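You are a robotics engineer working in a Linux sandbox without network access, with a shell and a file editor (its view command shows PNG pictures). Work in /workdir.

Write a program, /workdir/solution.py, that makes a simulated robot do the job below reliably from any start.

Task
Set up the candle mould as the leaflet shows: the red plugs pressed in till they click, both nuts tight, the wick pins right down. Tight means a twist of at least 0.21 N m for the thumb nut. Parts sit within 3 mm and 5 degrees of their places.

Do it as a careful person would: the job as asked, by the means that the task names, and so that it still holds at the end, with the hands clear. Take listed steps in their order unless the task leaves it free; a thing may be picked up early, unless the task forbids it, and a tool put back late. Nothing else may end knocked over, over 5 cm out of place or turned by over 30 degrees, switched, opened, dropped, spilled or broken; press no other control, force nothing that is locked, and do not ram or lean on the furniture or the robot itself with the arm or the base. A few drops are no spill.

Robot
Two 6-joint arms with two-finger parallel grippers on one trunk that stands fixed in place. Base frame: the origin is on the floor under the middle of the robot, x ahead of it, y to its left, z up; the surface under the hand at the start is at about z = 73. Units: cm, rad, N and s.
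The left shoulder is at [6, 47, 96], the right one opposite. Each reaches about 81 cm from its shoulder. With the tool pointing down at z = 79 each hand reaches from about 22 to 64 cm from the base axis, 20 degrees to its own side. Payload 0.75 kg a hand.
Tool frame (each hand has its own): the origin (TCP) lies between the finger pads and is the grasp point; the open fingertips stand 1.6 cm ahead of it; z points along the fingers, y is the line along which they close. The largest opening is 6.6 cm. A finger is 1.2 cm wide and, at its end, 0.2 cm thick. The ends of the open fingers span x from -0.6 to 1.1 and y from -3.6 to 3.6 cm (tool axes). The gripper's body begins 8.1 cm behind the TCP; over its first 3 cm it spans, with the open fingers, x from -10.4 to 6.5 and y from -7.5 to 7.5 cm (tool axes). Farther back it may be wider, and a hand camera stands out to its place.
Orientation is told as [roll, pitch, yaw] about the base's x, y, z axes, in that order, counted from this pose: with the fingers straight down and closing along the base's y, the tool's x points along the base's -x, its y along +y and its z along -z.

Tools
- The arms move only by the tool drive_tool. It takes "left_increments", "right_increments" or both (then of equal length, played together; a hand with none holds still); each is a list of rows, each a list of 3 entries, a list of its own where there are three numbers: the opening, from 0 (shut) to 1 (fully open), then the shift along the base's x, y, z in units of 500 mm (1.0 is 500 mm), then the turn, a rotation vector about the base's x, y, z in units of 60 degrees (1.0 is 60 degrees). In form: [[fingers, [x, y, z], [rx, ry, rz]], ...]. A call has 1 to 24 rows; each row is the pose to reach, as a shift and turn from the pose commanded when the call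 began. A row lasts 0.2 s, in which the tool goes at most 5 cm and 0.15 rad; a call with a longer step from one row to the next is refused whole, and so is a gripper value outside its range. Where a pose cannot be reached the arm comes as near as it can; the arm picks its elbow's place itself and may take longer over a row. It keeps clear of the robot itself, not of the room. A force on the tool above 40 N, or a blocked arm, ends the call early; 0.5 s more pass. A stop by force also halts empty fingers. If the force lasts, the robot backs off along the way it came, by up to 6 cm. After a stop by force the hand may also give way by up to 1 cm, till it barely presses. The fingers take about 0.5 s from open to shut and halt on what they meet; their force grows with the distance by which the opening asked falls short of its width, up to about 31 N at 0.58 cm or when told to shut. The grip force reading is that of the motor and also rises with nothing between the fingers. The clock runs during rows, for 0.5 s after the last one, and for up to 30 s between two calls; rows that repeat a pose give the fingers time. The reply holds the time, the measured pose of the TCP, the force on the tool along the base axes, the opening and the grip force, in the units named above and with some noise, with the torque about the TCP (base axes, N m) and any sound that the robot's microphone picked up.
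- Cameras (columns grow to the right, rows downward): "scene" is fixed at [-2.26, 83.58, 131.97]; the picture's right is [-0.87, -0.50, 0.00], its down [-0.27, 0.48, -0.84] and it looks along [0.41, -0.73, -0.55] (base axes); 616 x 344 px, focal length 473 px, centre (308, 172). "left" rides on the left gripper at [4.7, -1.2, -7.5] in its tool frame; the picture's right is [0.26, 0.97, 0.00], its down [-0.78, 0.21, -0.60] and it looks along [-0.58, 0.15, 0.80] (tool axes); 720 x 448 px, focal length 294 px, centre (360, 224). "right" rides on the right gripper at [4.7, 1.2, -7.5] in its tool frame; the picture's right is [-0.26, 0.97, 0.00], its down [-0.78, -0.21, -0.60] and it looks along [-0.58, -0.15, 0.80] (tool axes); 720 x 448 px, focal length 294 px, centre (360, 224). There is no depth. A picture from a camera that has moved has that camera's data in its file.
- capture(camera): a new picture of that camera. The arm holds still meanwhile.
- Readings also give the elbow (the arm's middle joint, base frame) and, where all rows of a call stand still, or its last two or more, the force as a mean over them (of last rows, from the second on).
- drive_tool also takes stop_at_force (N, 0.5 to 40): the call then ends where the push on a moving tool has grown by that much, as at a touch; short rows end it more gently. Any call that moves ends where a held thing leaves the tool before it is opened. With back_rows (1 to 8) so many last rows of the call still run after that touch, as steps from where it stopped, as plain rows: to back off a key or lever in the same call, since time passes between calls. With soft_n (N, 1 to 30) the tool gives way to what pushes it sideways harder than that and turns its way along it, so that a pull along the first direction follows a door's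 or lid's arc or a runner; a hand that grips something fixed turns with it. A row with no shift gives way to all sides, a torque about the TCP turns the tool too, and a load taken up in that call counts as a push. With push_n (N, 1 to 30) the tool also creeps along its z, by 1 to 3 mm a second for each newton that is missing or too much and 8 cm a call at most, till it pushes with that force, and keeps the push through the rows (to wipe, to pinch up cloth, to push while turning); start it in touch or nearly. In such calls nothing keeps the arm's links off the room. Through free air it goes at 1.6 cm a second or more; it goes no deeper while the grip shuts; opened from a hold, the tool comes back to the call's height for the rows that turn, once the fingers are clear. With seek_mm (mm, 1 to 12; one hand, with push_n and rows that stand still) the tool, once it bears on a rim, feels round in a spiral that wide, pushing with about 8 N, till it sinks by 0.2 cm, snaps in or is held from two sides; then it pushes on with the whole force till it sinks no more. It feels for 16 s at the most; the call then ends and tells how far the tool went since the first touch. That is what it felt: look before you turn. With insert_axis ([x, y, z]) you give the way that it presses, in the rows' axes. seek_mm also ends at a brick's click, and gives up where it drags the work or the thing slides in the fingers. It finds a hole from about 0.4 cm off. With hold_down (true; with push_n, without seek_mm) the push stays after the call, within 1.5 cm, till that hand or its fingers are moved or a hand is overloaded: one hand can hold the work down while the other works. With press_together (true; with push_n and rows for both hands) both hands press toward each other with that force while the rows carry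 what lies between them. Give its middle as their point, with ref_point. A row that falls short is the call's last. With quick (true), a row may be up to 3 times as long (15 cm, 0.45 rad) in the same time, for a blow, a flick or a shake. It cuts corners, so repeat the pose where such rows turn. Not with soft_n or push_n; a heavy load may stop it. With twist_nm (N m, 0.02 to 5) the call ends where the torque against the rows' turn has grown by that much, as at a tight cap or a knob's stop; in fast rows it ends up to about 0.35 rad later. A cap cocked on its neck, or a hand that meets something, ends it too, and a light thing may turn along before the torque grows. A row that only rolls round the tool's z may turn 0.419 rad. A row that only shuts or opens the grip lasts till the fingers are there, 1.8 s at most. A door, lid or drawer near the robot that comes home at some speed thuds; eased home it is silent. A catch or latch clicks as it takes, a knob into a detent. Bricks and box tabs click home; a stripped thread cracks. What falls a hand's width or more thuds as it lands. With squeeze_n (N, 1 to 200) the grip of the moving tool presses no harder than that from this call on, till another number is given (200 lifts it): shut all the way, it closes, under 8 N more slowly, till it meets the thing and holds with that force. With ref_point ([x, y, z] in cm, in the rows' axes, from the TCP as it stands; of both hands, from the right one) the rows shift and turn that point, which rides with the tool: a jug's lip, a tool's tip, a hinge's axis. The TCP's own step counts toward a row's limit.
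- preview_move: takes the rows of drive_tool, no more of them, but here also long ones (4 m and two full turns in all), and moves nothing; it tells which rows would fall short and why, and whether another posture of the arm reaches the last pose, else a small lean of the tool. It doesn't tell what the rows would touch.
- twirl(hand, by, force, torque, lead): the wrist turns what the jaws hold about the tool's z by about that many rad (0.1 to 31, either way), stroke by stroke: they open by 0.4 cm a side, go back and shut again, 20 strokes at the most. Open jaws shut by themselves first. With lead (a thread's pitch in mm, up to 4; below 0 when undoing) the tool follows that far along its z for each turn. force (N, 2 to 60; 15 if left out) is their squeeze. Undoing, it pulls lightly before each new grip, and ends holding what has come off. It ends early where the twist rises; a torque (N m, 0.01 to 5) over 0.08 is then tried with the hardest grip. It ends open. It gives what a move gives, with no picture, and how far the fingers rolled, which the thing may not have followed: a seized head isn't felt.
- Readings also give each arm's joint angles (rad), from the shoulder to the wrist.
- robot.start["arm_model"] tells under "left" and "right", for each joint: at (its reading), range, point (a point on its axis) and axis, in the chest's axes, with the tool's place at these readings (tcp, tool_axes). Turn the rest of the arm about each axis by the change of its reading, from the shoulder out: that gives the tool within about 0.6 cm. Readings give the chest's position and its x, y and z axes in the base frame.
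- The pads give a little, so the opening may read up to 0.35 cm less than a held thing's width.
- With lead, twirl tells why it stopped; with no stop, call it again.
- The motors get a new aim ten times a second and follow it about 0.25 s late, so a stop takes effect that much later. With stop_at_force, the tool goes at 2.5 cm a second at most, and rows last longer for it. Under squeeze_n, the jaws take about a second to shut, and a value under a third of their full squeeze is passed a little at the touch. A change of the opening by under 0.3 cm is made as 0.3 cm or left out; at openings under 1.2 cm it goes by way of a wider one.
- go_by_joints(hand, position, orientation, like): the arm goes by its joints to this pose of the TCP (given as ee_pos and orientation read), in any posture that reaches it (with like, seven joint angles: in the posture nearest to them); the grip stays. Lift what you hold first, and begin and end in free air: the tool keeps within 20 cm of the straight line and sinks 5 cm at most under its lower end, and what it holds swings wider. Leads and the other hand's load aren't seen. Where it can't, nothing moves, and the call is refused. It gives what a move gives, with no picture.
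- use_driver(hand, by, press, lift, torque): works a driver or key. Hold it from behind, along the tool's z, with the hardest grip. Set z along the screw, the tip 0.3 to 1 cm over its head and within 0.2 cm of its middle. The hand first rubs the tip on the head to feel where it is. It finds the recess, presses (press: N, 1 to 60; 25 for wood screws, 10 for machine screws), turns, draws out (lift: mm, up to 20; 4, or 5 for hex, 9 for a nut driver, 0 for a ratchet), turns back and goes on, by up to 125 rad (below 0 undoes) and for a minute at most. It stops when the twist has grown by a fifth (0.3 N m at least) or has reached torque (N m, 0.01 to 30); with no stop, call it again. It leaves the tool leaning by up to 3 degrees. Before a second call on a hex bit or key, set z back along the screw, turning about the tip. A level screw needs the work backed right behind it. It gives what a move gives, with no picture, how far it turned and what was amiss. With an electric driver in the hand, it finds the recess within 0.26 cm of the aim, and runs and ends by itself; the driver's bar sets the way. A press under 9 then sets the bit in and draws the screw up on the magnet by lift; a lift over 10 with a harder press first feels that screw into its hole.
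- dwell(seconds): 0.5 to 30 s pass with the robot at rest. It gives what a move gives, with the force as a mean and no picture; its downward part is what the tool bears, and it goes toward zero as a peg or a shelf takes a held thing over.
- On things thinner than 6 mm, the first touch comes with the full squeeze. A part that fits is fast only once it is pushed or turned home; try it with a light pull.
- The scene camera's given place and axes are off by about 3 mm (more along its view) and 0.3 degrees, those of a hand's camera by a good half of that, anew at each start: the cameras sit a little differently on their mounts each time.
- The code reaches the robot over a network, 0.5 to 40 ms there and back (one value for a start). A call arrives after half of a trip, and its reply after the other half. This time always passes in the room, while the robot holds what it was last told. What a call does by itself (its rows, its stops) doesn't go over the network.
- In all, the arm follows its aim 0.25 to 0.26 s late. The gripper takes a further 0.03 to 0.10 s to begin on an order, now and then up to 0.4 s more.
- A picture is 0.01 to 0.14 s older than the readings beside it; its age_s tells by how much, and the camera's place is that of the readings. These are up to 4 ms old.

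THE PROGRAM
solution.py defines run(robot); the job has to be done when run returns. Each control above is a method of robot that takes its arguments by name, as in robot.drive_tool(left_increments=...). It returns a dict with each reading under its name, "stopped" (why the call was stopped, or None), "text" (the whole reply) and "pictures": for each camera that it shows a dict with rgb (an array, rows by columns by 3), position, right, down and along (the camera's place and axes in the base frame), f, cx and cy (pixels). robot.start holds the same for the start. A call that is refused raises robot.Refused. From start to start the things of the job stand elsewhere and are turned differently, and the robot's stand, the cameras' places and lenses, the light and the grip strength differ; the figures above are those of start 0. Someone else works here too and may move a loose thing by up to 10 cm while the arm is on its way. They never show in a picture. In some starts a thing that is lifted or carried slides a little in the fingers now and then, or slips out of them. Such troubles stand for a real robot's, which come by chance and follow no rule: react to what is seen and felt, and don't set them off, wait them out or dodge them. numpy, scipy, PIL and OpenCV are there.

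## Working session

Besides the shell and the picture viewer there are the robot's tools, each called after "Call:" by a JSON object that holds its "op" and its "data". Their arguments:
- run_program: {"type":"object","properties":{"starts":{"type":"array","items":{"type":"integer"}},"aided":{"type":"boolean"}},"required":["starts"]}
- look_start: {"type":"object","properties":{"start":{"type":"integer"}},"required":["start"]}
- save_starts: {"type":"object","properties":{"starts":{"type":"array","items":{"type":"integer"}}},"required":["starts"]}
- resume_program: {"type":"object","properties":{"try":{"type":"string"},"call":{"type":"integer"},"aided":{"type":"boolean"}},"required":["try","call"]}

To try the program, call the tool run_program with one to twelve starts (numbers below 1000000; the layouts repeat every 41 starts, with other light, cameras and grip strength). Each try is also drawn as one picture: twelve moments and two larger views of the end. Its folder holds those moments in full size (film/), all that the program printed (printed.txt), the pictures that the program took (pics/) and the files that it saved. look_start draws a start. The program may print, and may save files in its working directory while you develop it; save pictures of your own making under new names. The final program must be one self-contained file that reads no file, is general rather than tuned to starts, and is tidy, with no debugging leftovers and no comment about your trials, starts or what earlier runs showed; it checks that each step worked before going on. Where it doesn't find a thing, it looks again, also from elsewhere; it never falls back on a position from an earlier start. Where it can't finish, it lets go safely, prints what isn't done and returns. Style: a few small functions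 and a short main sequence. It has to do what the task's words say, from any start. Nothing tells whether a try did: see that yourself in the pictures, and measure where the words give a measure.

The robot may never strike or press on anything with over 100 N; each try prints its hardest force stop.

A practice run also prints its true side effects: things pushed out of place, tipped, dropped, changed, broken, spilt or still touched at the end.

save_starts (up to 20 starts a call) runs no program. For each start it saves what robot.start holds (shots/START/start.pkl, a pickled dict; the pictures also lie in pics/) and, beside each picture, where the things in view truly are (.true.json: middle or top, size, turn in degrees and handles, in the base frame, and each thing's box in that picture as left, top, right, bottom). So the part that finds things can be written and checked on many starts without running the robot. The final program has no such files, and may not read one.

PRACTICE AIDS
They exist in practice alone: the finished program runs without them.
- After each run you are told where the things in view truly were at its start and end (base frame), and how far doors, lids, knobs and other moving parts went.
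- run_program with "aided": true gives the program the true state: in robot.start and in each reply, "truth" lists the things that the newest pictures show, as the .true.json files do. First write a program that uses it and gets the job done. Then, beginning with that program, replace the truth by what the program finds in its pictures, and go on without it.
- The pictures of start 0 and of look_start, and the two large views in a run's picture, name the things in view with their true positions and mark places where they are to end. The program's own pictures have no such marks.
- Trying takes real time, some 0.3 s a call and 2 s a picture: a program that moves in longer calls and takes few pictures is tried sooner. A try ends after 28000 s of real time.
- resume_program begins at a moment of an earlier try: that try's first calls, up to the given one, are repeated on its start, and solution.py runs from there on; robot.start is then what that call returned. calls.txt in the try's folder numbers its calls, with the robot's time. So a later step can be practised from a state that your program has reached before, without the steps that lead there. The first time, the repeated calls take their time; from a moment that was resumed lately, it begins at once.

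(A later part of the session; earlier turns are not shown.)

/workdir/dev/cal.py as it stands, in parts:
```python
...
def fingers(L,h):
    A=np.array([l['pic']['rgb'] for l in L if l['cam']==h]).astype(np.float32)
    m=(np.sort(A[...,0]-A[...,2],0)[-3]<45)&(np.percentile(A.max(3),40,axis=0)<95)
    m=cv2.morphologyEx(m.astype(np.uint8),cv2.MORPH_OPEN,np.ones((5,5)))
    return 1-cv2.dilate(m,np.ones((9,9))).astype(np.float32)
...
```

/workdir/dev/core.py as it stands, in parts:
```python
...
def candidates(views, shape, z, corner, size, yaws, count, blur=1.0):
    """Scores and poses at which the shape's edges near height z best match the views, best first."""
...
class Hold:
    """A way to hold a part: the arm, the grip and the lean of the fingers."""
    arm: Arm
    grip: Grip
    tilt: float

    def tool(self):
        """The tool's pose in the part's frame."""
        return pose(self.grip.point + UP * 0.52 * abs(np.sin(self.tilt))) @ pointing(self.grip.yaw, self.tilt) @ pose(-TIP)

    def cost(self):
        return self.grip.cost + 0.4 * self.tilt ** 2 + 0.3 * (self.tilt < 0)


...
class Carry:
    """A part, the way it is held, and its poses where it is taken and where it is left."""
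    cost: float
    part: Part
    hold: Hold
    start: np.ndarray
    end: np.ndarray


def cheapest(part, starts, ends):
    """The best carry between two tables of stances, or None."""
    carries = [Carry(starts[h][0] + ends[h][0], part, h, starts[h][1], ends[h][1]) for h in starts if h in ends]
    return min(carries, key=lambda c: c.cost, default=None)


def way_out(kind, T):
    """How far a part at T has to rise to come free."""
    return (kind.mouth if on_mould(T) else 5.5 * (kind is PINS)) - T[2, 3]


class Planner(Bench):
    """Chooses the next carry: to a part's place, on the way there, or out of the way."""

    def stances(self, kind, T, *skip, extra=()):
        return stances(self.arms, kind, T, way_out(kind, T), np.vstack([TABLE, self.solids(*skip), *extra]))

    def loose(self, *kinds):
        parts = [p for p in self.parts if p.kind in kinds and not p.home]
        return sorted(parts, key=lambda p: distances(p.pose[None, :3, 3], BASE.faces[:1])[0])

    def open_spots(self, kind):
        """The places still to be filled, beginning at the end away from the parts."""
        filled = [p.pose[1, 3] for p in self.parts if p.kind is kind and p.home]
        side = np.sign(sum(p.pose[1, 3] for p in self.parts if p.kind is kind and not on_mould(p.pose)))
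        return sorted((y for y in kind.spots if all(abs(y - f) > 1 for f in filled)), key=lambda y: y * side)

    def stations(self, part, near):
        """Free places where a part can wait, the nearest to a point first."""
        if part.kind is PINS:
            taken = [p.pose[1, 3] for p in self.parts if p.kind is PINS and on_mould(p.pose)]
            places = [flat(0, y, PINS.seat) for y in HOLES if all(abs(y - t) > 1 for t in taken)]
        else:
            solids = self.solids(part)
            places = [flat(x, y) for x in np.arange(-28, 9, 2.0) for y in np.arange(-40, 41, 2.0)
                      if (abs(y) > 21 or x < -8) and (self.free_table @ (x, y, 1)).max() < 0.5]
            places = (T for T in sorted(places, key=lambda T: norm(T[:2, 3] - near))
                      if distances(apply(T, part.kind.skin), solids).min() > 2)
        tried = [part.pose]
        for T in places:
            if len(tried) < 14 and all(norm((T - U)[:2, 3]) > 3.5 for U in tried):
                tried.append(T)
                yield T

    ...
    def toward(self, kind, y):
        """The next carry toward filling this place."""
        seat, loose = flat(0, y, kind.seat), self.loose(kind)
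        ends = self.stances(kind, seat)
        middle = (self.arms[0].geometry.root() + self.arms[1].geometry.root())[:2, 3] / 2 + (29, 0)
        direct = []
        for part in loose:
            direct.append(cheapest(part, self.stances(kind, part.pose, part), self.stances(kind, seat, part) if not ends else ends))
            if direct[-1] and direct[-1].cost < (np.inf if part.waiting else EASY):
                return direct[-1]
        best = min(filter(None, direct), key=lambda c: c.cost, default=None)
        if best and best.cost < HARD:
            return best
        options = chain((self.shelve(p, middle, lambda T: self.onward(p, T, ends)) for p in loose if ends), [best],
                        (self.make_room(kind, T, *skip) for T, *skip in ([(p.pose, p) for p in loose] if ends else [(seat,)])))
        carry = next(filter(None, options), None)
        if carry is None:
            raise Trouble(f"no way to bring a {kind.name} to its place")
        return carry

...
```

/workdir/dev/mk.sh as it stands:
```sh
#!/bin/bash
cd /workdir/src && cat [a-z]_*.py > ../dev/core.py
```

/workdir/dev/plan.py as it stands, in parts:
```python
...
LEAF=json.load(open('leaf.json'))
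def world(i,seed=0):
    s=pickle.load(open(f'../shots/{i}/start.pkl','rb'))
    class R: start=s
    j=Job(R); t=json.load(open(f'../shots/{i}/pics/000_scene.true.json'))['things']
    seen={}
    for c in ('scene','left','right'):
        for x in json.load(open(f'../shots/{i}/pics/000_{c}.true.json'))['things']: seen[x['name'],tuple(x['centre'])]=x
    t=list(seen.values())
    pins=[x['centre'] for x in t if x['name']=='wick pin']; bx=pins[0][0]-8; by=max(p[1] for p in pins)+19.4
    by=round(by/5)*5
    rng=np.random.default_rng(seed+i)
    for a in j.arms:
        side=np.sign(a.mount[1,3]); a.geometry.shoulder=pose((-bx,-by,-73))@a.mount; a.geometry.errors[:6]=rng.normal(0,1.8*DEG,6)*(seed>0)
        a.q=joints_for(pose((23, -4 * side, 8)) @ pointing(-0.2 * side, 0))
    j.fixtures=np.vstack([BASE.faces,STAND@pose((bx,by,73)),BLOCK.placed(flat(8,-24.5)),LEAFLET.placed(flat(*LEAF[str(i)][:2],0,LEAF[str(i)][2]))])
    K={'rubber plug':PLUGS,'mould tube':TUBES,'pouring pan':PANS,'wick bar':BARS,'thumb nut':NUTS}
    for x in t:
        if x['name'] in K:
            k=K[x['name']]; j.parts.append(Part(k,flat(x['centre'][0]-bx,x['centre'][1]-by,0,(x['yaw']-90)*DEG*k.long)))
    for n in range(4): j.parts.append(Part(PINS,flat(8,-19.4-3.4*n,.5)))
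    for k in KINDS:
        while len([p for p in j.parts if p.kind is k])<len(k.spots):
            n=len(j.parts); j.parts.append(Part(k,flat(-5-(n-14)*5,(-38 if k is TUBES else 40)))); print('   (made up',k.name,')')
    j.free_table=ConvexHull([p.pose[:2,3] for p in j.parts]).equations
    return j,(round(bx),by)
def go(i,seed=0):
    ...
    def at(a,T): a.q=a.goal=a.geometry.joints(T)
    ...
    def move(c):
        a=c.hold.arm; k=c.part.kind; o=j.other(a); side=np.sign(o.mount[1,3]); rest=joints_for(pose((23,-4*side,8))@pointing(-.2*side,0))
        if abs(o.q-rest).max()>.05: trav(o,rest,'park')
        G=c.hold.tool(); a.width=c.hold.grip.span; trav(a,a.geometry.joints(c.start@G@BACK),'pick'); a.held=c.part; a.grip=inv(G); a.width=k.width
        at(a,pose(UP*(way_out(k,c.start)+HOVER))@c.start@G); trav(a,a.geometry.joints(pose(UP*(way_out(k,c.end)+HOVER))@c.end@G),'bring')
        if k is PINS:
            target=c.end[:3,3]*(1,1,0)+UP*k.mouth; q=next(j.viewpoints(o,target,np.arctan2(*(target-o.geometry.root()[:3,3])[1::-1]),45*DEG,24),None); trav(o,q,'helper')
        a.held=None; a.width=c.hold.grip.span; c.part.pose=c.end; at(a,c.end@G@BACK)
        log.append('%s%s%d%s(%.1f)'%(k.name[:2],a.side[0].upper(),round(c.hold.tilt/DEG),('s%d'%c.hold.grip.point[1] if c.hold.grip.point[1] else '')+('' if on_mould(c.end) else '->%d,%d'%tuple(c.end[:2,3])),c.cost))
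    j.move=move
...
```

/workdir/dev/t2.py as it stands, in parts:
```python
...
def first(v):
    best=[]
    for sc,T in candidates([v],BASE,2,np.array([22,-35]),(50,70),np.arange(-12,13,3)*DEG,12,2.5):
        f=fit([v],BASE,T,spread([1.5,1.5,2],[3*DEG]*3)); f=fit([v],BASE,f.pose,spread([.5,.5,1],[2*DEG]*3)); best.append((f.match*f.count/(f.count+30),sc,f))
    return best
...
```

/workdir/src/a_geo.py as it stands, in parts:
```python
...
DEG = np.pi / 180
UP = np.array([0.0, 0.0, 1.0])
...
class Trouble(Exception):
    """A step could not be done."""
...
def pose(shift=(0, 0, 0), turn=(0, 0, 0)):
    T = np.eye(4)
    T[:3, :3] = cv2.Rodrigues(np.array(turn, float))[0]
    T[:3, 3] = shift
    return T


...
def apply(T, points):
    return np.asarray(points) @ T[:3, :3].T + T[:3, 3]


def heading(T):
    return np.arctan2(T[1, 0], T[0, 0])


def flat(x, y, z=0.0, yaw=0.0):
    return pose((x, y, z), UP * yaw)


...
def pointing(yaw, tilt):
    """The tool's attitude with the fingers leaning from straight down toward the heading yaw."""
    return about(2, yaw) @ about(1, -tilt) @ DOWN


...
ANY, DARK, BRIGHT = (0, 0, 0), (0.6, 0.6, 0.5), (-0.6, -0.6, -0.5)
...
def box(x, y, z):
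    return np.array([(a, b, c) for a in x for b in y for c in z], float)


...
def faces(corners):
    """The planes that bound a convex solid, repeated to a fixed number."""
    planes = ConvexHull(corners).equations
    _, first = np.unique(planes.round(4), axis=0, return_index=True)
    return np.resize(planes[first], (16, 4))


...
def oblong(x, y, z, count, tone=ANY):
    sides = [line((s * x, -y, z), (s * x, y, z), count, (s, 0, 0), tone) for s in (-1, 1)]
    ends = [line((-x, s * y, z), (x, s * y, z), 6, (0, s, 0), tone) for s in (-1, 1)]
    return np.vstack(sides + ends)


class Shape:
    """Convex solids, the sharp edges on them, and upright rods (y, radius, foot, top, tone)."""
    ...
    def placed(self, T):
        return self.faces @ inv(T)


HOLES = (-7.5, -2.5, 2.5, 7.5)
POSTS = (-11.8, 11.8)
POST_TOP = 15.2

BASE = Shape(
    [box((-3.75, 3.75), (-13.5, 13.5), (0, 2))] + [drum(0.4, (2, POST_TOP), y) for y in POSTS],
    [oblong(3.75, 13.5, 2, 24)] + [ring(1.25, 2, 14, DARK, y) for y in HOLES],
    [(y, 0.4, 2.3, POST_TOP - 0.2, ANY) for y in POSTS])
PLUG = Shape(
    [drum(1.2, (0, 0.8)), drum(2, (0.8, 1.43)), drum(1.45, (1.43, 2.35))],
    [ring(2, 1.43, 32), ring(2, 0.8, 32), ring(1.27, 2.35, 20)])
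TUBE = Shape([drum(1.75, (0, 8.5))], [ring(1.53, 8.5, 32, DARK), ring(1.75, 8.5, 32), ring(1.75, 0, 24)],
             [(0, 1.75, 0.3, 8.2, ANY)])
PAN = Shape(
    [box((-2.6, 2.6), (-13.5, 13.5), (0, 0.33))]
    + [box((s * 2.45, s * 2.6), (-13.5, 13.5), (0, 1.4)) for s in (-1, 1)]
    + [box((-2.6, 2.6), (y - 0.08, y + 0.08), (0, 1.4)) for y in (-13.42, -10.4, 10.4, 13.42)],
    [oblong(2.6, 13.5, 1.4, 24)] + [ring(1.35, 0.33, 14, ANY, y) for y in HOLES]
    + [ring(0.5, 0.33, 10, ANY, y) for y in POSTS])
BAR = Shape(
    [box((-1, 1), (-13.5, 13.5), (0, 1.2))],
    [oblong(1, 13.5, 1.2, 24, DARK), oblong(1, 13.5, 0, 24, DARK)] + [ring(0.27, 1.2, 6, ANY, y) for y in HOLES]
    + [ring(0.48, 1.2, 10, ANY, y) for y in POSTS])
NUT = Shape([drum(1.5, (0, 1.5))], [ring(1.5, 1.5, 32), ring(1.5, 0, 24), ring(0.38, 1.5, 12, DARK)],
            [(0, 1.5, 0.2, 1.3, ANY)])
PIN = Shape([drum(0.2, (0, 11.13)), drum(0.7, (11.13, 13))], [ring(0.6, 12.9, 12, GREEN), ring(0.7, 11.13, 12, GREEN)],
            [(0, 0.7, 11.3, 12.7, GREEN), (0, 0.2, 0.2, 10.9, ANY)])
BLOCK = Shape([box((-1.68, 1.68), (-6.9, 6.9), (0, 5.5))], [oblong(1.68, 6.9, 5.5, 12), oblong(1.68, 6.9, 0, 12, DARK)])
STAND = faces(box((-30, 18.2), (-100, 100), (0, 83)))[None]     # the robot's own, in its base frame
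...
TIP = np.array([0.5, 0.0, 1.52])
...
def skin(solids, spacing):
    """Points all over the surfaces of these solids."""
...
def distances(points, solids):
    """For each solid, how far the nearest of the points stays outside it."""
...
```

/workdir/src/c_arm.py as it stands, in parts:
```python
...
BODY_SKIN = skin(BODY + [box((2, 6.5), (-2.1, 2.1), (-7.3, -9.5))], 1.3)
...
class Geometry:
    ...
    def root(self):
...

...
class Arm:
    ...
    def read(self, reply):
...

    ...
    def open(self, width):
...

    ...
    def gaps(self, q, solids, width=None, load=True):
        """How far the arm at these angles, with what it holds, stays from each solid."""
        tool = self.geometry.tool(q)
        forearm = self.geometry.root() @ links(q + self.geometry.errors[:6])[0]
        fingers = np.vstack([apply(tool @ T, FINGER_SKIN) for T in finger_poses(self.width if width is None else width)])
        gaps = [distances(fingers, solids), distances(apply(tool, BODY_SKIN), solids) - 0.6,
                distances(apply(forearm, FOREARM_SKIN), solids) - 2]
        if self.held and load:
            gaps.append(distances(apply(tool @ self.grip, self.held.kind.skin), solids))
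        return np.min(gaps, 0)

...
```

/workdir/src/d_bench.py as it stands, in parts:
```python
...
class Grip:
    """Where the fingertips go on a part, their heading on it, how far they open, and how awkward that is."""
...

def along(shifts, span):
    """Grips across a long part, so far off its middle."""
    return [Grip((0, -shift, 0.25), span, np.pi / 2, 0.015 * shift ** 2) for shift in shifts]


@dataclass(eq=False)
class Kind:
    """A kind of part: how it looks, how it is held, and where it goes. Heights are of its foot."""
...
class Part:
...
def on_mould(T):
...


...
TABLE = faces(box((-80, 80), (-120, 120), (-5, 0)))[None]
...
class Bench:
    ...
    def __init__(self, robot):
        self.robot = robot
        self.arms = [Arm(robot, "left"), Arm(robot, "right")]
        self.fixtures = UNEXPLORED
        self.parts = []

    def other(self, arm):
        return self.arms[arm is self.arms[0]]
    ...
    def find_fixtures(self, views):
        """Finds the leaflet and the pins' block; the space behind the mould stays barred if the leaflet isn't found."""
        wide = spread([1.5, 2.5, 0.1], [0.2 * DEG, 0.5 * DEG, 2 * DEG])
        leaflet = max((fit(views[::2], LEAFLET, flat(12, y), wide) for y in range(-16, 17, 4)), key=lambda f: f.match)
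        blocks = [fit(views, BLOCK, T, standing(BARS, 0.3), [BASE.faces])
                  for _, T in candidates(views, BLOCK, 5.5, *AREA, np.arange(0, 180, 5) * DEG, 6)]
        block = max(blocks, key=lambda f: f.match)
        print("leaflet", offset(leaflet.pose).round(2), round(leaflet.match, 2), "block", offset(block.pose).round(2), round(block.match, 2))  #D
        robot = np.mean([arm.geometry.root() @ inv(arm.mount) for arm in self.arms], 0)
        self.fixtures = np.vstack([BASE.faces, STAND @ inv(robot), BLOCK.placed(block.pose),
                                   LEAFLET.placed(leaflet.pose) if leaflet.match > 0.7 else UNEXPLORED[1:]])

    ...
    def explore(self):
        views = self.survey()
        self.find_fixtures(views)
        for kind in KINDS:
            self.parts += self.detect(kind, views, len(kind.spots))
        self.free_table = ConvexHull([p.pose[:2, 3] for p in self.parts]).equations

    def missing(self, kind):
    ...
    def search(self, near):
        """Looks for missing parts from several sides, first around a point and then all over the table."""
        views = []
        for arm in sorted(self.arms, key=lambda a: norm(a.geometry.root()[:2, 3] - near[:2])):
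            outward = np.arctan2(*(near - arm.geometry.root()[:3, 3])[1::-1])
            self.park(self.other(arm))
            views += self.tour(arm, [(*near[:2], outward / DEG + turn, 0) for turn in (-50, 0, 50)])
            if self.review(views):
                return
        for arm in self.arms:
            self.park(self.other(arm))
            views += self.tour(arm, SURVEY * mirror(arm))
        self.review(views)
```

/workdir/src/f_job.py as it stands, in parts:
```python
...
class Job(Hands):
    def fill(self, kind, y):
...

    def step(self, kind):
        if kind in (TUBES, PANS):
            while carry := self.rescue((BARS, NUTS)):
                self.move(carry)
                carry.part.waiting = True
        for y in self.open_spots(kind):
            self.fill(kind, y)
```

```bash
cd /workdir; cp -r src dev/src_v1; cat > src/e_plan.py <<'E'


# ---------------------------------------------------------------- planning

BACK = pose((0, 0, -5))
HOVER = 1.9                 # how high a part is held over its place
EASY, HARD = 1.4, 2.6       # costs of a carry


@dataclass(frozen=True)
class Hold:
    """A way to hold a part: the arm, the grip and the lean of the fingers."""
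    arm: Arm
    grip: Grip
    tilt: float

    def tool(self):
        """The tool's pose in the part's frame."""
        return pose(self.grip.point + UP * 0.52 * abs(np.sin(self.tilt))) @ pointing(self.grip.yaw, self.tilt) @ pose(-TIP)

    def cost(self):
        return self.grip.cost + 0.4 * self.tilt ** 2 + 0.3 * (self.tilt < 0)


def rise(kind, T):
    """How far a part at T has to rise to come free."""
    return max(0, (kind.mouth if on_mould(T) else BLOCK_TOP * (kind is PINS)) - T[2, 3])


def stance(hold, kind, T, solids, turns):
    """The cost and the pose, turned as suits the hold best, in which a part at T can be gripped, let go and lifted."""
    arm, best = hold.arm, (np.inf, None)
    outward = bearing(arm.geometry.root(), T[:3, 3])
    yaws = [(0, heading(T) + half) for half in (0, np.pi)] if kind.long else [(abs(t) / 100, outward + t * DEG) for t in turns]
    for cost, yaw in sorted(yaws):
        if cost > best[0]:
            break
        turned = flat(*T[:3, 3], yaw)
        tool = turned @ hold.tool()
        poses = [tool, tool @ BACK] + [pose(UP * z) @ tool for z in np.linspace(1, rise(kind, T) + HOVER, 3)]
        joints = list(takewhile(lambda q: q is not None, (arm.geometry.joints(P, 1 if on_mould(T) else 0.45) for P in poses)))
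        if len(joints) < len(poses) or arm.gaps(joints[0], solids, hold.grip.span, False).min() < 0.12:
            continue
        gap = min(arm.gaps(q, solids, hold.grip.span, False).min() for q in joints[1:])
        _, _, elbow, _, wrist, _ = np.min(joints, 0)
        cost += 2 * max(0, 1.2 - gap) + 2 * max(0, 0.85 - elbow) + max(0, 0.6 - wrist)
        if gap > 0.2 and cost < best[0]:
            best = cost, turned
    return best[0] + hold.cost(), best[1]


@dataclass
class Carry:
    """A part, the way it is held, and its poses where it is taken and where it is left."""
    cost: float
    part: Part
    hold: Hold
    start: np.ndarray
    end: np.ndarray


def cheapest(part, starts, ends):
    """The best carry between two tables of stances, or None."""
    carries = [Carry(starts[h][0] + ends[h][0], part, h, starts[h][1], ends[h][1]) for h in starts if h in ends]
    return min(carries, key=lambda c: c.cost, default=None)


def lowest_cost(table):
    return min((cost for cost, _ in table.values()), default=np.inf)


class Planner(Bench):
    """Chooses the next carry: to a part's place, on the way there, or out of the way."""

    def holds(self, kind, grips, tilts):
        return [Hold(arm, grip, t * DEG) for arm in self.arms for grip in grips for t in tilts if t <= kind.lean]

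    def stances(self, kind, T, *skip, extra=(), holds=None, turns=range(-120, 121, 12)):
        """The holds that work for a part at T, each with its cost and the part's pose for it."""
        solids = np.vstack([TABLE, self.solids(*skip), *extra])
        holds = holds or self.holds(kind, kind.grips, (-30, -15, 0, 10, 20, 28, 35, 42, 50, 58, 66))
        table = {hold: stance(hold, kind, T, solids, turns) for hold in holds if hold not in self.failed}
        return {hold: entry for hold, entry in table.items() if entry[1] is not None}

    def tight_stances(self, part, *skip):
        """The best few of a closer search, for a part that is hard to get at."""
        holds = self.holds(part.kind, part.kind.tight_grips, range(-30, 76, 5))
        table = self.stances(part.kind, part.pose, part, *skip, holds=holds, turns=range(-180, 180, 3))
        return dict(sorted(table.items(), key=lambda item: item[1][0])[:8])

    def loose(self, *kinds):
        parts = [p for p in self.parts if p.kind in kinds and not p.home]
        return sorted(parts, key=lambda p: distances(p.pose[None, :3, 3], BASE.faces[:1])[0])

    def open_spots(self, kind):
        """The places still to be filled, beginning at the end away from the parts."""
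        filled = [p.pose[1, 3] for p in self.parts if p.kind is kind and p.home]
        side = np.sign(sum(p.pose[1, 3] for p in self.parts if p.kind is kind and not on_mould(p.pose)))
        return sorted((y for y in kind.spots if all(abs(y - f) > 1 for f in filled)), key=lambda y: y * side)

    def stations(self, part, near):
        """Free places where a part can wait, the nearest to a point first."""
        if part.kind is PINS:
            taken = [p.pose[1, 3] for p in self.parts if p.kind is PINS and on_mould(p.pose)]
            places = [flat(0, y, PINS.seat) for y in HOLES if all(abs(y - t) > 1 for t in taken)]
        else:
            solids, (low, high), margin = self.solids(part), self.work_area, 10 * part.kind.long
            places = [flat(x, y) for x in np.arange(low[0], 7, 2) for y in np.arange(low[1] + margin, high[1] - margin, 2)
                      if abs(y) > 21 + margin or x < -10]
            places = (T for T in sorted(places, key=lambda T: norm(T[:2, 3] - near))
                      if distances(apply(T, part.kind.skin), solids).min() > 2)
        tried = [part.pose]
        for T in places:
            if len(tried) < 16 and all(norm((T - U)[:2, 3]) > 4.5 for U in tried):
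                tried.append(T)
                yield T

    def shelve(self, part, near, next_cost):
        """A carry that takes a part to a station; next_cost tells what the step after that would cost."""
        starts = self.stances(part.kind, part.pose, part) or self.tight_stances(part)
        best, lowest = None, np.inf
        for T in self.stations(part, near) if starts else ():
            carry = cheapest(part, starts, self.stances(part.kind, T, part, holds=starts))
            cost = carry.cost + next_cost(T) if carry else np.inf
            if cost < lowest:
                best, lowest = carry, cost
            if lowest < lowest_cost(starts) + 2 * EASY:
                break
        return best

    def make_room(self, kind, T, works):
        """A carry that takes away a loose part in the way at T; works tells whether doing without some is enough."""
        def gap(part):
            return distances(T[None, :3, 3], part.kind.shape.placed(part.pose)).min()

        blockers = sorted((p for p in self.loose(*KINDS[:-1]) if 0 < gap(p) + (p.pose is not T) < 15), key=gap)
        if not blockers or not works(*blockers):
            return None
        for part in blockers[::-1]:
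            if works(*(p for p in blockers if p is not part)):
                blockers.remove(part)
        for part in blockers:
            away = (part.pose - T)[:2, 3]
            carry = self.shelve(part, T[:2, 3] + 25 * away / norm(away), lambda U: self.later(part, U) + 9 * (norm((U - T)[:2, 3]) < 18))
            if carry:
                return carry
        return None

    def free(self, part, near, next_cost):
        """A carry that shelves a part, or one that makes room to do so."""
        return self.shelve(part, near, next_cost) or self.make_room(
            part.kind, part.pose, lambda *skip: self.stances(part.kind, part.pose, part, *skip) or self.tight_stances(part, *skip))

    def toward(self, kind, y):
        """The next carry toward filling this place."""
        seat, loose = flat(0, y, kind.seat), self.loose(kind)
        misplaced = [p for p in loose if norm((p.pose - seat)[:2, 3]) < 1]
        ends = self.stances(kind, seat, *misplaced)

        def direct(part, T):
            return cheapest(part, self.stances(kind, T, part, holds=ends), ends)

        if not ends:
            carry = self.make_room(kind, seat, lambda *skip: self.stances(kind, seat, *misplaced, *skip))
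        else:
            carries = []
            for part in misplaced or loose:
                carries.append(direct(part, part.pose))
                if carries[-1] and carries[-1].cost < (np.inf if part.waiting else EASY):
                    return carries[-1]
            carry = min(filter(None, carries), key=lambda c: c.cost, default=None)
            if not carry or carry.cost > HARD:
                middle = np.mean([arm.geometry.root()[:2, 3] for arm in self.arms], 0) + (29, 0)
                detours = (self.free(p, middle, lambda T: getattr(direct(p, T), "cost", np.inf)) for p in misplaced or loose)
                carry = next(filter(None, detours), carry)
        if carry is None:
            raise Trouble(f"there is no way to bring a {kind.name} to its place")
        return carry

    def later(self, part, T):
        """What it would cost to take a part from T when its turn has come."""
        earlier = KINDS[:KINDS.index(part.kind) + (not part.kind.long)]
        mould = [k.shape.placed(flat(0, y, k.seat)) for k in earlier for y in k.spots]
        return lowest_cost(self.stances(part.kind, T, part, *self.loose(*earlier), extra=mould))

    def rescue(self, part):
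        """A carry that takes a part away from where the growing mould would shut it in, or None."""
        cost = self.later(part, part.pose)
        if part.waiting or cost < EASY or cost < lowest_cost(self.stances(part.kind, part.pose, part)) + 0.8 < np.inf:
            return None
        return self.free(part, (-14, part.pose[1, 3]), lambda T: self.later(part, T))
E
python3 - <<'E'
s=open('/workdir/src/a_geo.py').read()
s=s.replace('''def flat(x, y''','''def bearing(T, point):
    """The heading from a pose's origin toward a point."""
    return np.arctan2(point[1] - T[1, 3], point[0] - T[0, 3])


def flat(x, y''')
s=s.replace("POST_TOP = 15.2\n","POST_TOP, BLOCK_TOP = 15.2, 5.5\n")
s=s.replace("BLOCK = Shape([box((-1.68, 1.68), (-6.9, 6.9), (0, 5.5))], [oblong(1.68, 6.9, 5.5, 12), oblong(1.68, 6.9, 0, 12, DARK)])",
"BLOCK = Shape([box((-1.68, 1.68), (-6.9, 6.9), (0, BLOCK_TOP))],\n              [oblong(1.68, 6.9, BLOCK_TOP, 12), oblong(1.68, 6.9, 0, 12, DARK)])")
open('/workdir/src/a_geo.py','w').write(s)
s=open('/workdir/src/c_arm.py').read()
s=s.replace("distances(apply(tool, BODY_SKIN), solids) - 0.6","distances(apply(tool, BODY_SKIN), solids) - 0.3")
open('/workdir/src/c_arm.py','w').write(s)
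s=open('/workdir/src/d_bench.py').read()
a=s.index('def along(shifts'); b=s.index('@dataclass(eq=False)\nclass Part')
s=s[:a]+'''def across(shifts, span, z=0.25):
    """Grips across a long part, so far off its middle."""
    return [Grip((0, -shift, z), span, np.pi / 2, 0.015 * shift ** 2) for shift in shifts]


@dataclass(eq=False)
class Kind:
    """A kind of part: how it looks, how it is held, and where it goes. Heights are of its foot."""
    name: str
    shape: Shape
    level: float            # the height of its clearest edges
    tint: object            # a test of its colour, and
    patch: tuple            # the point of it that is tested
    width: float            # between the fingers
    squeeze: float          # how hard they hold it
    grips: list
    tight_grips: list       # for where it is hard to get at
    spots: tuple            # its places along the mould
    mouth: float            # where it first meets its place
    seat: float             # where it ends
    push: float             # the force that seats it
    care: float             # how near it has to be aimed
    lean: float = 45        # how far, in degrees, the fingers may lean on it
    long: bool = False

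    def __post_init__(self):
        self.skin = skin(self.shape.solids, 0.7)


PLUGS = Kind("plug", PLUG, level=1.43, tint=lambda r, g, b: g < 0.62 * r, patch=(0, 0.9, 2.1),
             width=2.9, squeeze=14, grips=[Grip((0, 0, 1.5), 3.6)], tight_grips=[Grip((0, 0, 1.5), 3.5)],
             spots=HOLES, mouth=2.0, seat=1.2, push=22, care=0.1)
TUBES = Kind("tube", TUBE, level=8.5, tint=lambda r, g, b: r < 0.7, patch=(0, 0, 8.5),
             width=3.5, squeeze=30, grips=[Grip((0, 0, 6.2), 4.4)], tight_grips=[Grip((0, 0, 7.2), 4.2)],
             spots=HOLES, mouth=3.6, seat=2.63, push=5, care=0.11, lean=75)
PANS = Kind("pan", PAN, level=1.4, tint=lambda r, g, b: b > 0.65 * r, patch=(0, 0, 0.33),
            width=5.2, squeeze=30, grips=across((0, 2.5, 5), 6.2) + [Grip((0, y, 0.55), 4.2, 0, 1.5) for y in (-11.9, 11.9)],
            tight_grips=across((-11, -8, -5, 0, 5, 8, 11), 5.9, 0.5),
            spots=(0,), mouth=POST_TOP, seat=11.13, push=3, care=0.09, long=True)
BARS = Kind("bar", BAR, level=1.2, tint=lambda r, g, b: g < 0.7, patch=(0, 0, 1.2),
            width=2.0, squeeze=30, grips=across((0, 2.5, 5, 8, 11), 3.0),
            tight_grips=across((-12.5, -10, -7, -3.5, 0, 3.5, 7, 10, 12.5), 2.6, 0.4),
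            spots=(0,), mouth=POST_TOP, seat=12.53, push=3, care=0.07, long=True)
NUTS = Kind("nut", NUT, level=1.5, tint=lambda r, g, b: g > 0.62 * r, patch=(0, 0.9, 1.5),
            width=2.9, squeeze=20, grips=[Grip((0, 0, 0.3), 4.0)], tight_grips=[Grip((x, 0, 0.65), 3.6) for x in (-0.35, 0.35)],
            spots=POSTS, mouth=POST_TOP, seat=14.43, push=4, care=0.09)
PINS = Kind("pin", PIN, level=13.3, tint=lambda r, g, b: g > 1.15 * r, patch=(0, 0, 12.7),
            width=1.4, squeeze=30, grips=[Grip((0, 0, 11.5), 2.4)], tight_grips=[Grip((0, 0, 11.8), 2.1)],
            spots=HOLES, mouth=13.73, seat=2.6, push=5, care=0.07, lean=75)
KINDS = PLUGS, TUBES, PANS, BARS, NUTS, PINS


'''+s[b:]
s=s.replace("        self.parts = []\n","        self.parts = []\n        self.failed = []            # holds that have failed since the last good carry\n",1)
s=s.replace("        self.free_table = ConvexHull([p.pose[:2, 3] for p in self.parts]).equations\n","        places = [p.pose[:2, 3] for p in self.parts]\n        self.work_area = np.min(places, 0), np.max(places, 0)\n")
s=s.replace("candidates(views, BLOCK, 5.5,","candidates(views, BLOCK, BLOCK_TOP,")
s=s.replace("outward = np.arctan2(*(near - arm.geometry.root()[:3, 3])[1::-1])","outward = bearing(arm.geometry.root(), near)")
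open('/workdir/src/d_bench.py','w').write(s)
s=open('/workdir/src/f_job.py').read()
s=s.replace("way_out(","rise(")
a=s.index("    def step(self, kind):")
s=s[:a]+'''    def step(self, kind):
        for part in self.loose(TUBES, PANS, BARS, NUTS) if kind in (PLUGS, TUBES) else ():
            for _ in range(3):
                carry = self.rescue(part)
                if carry is None:
                    break
                self.move(carry)
                carry.part.waiting = True
        for y in self.open_spots(kind):
            self.fill(kind, y)
'''
open('/workdir/src/f_job.py','w').write(s)
s=open('/workdir/dev/plan.py').read()
s=s.replace("way_out(","rise(").replace("    j.free_table=ConvexHull([p.pose[:2,3] for p in j.parts]).equations","    P=[p.pose[:2,3] for p in j.parts]; j.work_area=np.min(P,0),np.max(P,0)")
s=s.replace("""    for k in KINDS:
        while""","""    for k,x,y in HID.get(i,[]):
        if all(p.kind is not k or norm(p.pose[:2,3]-(x,y))>1 for p in j.parts): j.parts.append(Part(k,flat(x,y)))
    for k in KINDS:
        while""")
s=s.replace("def world","HID={3:[(PLUGS,-19.4,30.6),(PLUGS,-19.1,20.3),(PANS,-15,1)],15:[(PLUGS,-19.5,25),(PANS,-17.5,0)],20:[(PLUGS,-19.5,25)]}\ndef world")
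s=s.replace("('s%d'%c.hold.grip.point[1] if c.hold.grip.point[1] else '')","('s%d'%c.hold.grip.point[1] if c.hold.grip.point[1] else '')+'T'*(c.hold.grip not in k.grips)")
open('/workdir/dev/plan.py','w').write(s)
E
bash dev/mk.sh; cd dev; export OMP_NUM_THREADS=1 OPENBLAS_NUM_THREADS=1; (timeout 560 python3 plan.py "[3,8,28,34,0,20]" > /tmp/pa.txt 2>&1 &) ; timeout 560 python3 plan.py "[5,31,36,30,9,35]" > /tmp/pb.txt 2>&1; sleep 15; cat /tmp/pa.txt /tmp/pb.txt | grep -v "made up" | cut -c1-400
```

```text
3 (40, -5) 38s nuL0T->-13,19(1.8) plL35(0.9) plL20(0.7) plL35(1.8) plL28(2.2) tuR10(1.3) tuR10(0.4) tuR0(0.1) tuR0(0.2) paL0s-11->-13,-4(3.0) paR0(0.8) baR42s-8->-11,1(3.8) baR0(0.4) nuL42(1.4) nuL0(0.1) piR28(0.7) piR20(0.6) piR10(0.5) piR0(0.1)
8 (45, 0) 31s nuL10T->-11,14(1.6) tuR20->-17,14(0.5) plL28(0.7) plL20(0.7) plL10(0.4) plL42(1.8) tuR35(0.8) tuL10(0.2) tuR10(0.4) tuR0(0.4) paR20(1.6) baR35s-2(0.7) nuR28(0.3) nuL0(0.1) piR42(1.1) piR35(0.8) piR20(0.7) piR20(0.5)
28 (50, 0) 32s tuR66->-15,7(3.1) plL42(1.0) plL28(0.8) plL20(1.1) !NOROUTEbring plL35(1.6) tuL10(0.4) tuR28(0.7) tuR20(0.4) tuR10(0.4) paL28s-2(0.5) baR42s-8->-15,0(4.5) baR35(0.6) nuL10->-15,0(0.4) nuR10(0.3) nuL10(0.1) piR50(1.3) piR42(1.2) piR35(0.8) piR28(0.6)
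34 (40, 5) 36s plL20(0.6) plL20(1.0) plL0(0.1) plL-30(1.4) tuR35(0.9) tuR28(0.8) tuR10(0.5) tuR0(0.4) paL10s-11->-12,-4(3.0) paL0(0.0) !NOROUTEbring baL40s-12T->-10,13(6.5) baL28(0.4) nuL28(0.8) nuL0(0.1) piR42(1.2) piR35(0.8) piR28(0.7) piR20(0.3)
0 (50, 10) 24s baL10s-2->-10,0(1.8) plL20(0.6) plL10(0.2) plL0(0.5) plL28(1.4) tuL20(0.7) tuR50(1.4) tuR50(1.6) tuR35(1.4) paL10(0.1) baL42s-11(4.2) nuL35(0.8) nuL0(0.0) piR42(2.4) piL35(0.8) piR66(1.9) piR50(1.4) piR66(1.9)
20 (40, 5) 21s plL20(0.8) plL0(0.1) plL10(1.7) plL-30(1.8) tuR35(0.9) tuR35(0.9) tuR10(0.4) tuR0(0.4) paL0(0.2) baL20s-5(1.9) nuL35(0.8) nuL0(0.1) piR42(1.2) piR35(0.8) piR28(0.7) piR20(0.3)
5 (50, 0) 48s tuR66->-13,-17(3.5) tuR10->-17,-21(0.1) nuL40T->-13,24(2.7) plL42(1.1) plL28(0.8) plL35(1.2) plL42(1.5) tuR42(1.0) tuR28(0.7) tuR20(0.5) tuR10(0.5) paL35(0.6) baL42s-11->-11,4(4.1) baR35(0.6) nuL10->-15,0(0.4) nuR10(0.1) nuL10(0.0) piR50(1.3) piR42(1.2) piR35(0.8) piR28(0.6)
31 (55, -10) 25s plR42(1.3) plR28(0.7) plR42(2.3) plL0->-18,19(0.0) plR28(0.2) tuR28(0.5) tuR20(0.5) tuR20(0.3) tuR66->-18,19(2.7) tuR28(0.8) paR28(0.4) baL42s-2->-18,9(1.0) baR28(0.4) nuL20->-18,9(0.2) nuR10(0.0) nuL35(0.4) piR42(1.4) piR35(0.7) piR28(0.6) piR28(0.7)
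36 (50, 5) 30s tuR20T->-12,-17(2.0) plL28(0.8) plL20(0.3) plL10(0.4) plL35(1.5) tuL35(0.8) tuR42(1.0) tuR28(1.2) tuR20(0.6) paL28(0.4) baL28(0.4) nuL42(0.9) nuL28(0.6) piR66(1.9) piR50(1.3) piR42(1.2) piR35(1.1)
30 (50, 5) 22s baL20->-10,-8(0.1) plL28(0.7) plL20(0.4) plL10(0.5) plL28(1.5) tuL10(1.2) tuR42(1.0) tuR28(1.1) tuR20(0.9) paL28(0.3) baR42s-2(1.2) nuL42(0.8) nuL20(0.1) piR66(1.9) piR50(1.3) piR42(1.2) piR35(1.1)
9 (45, 10) 29s nuL0->-11,19(0.9) plL20(0.8) plL10(0.2) plL0(0.1) plL-30(1.5) tuL10(0.5) tuR42(1.0) tuL35(1.0) tuR20(0.8) paL10(0.0) baR42s-8->-11,-10(2.5) baL10(0.0) nuL35(0.8) nuL0(0.0) piR66(2.0) piR58(1.5) piR42(1.0) piR28(1.1)
35 (45, 5) 27s nuL0->-12,13(0.5) plL20(0.8) plL10(0.1) plL0(0.9) plL42(1.6) tuR42(1.0) tuL10(0.3) tuR20(0.5) tuR10(0.4) paL10(0.3) baL10(0.1) !NOROUTEbring nuL35(0.7) nuL0(0.0) piR58(1.5) piR42(1.1) piR35(0.8) piR20(0.6)
```

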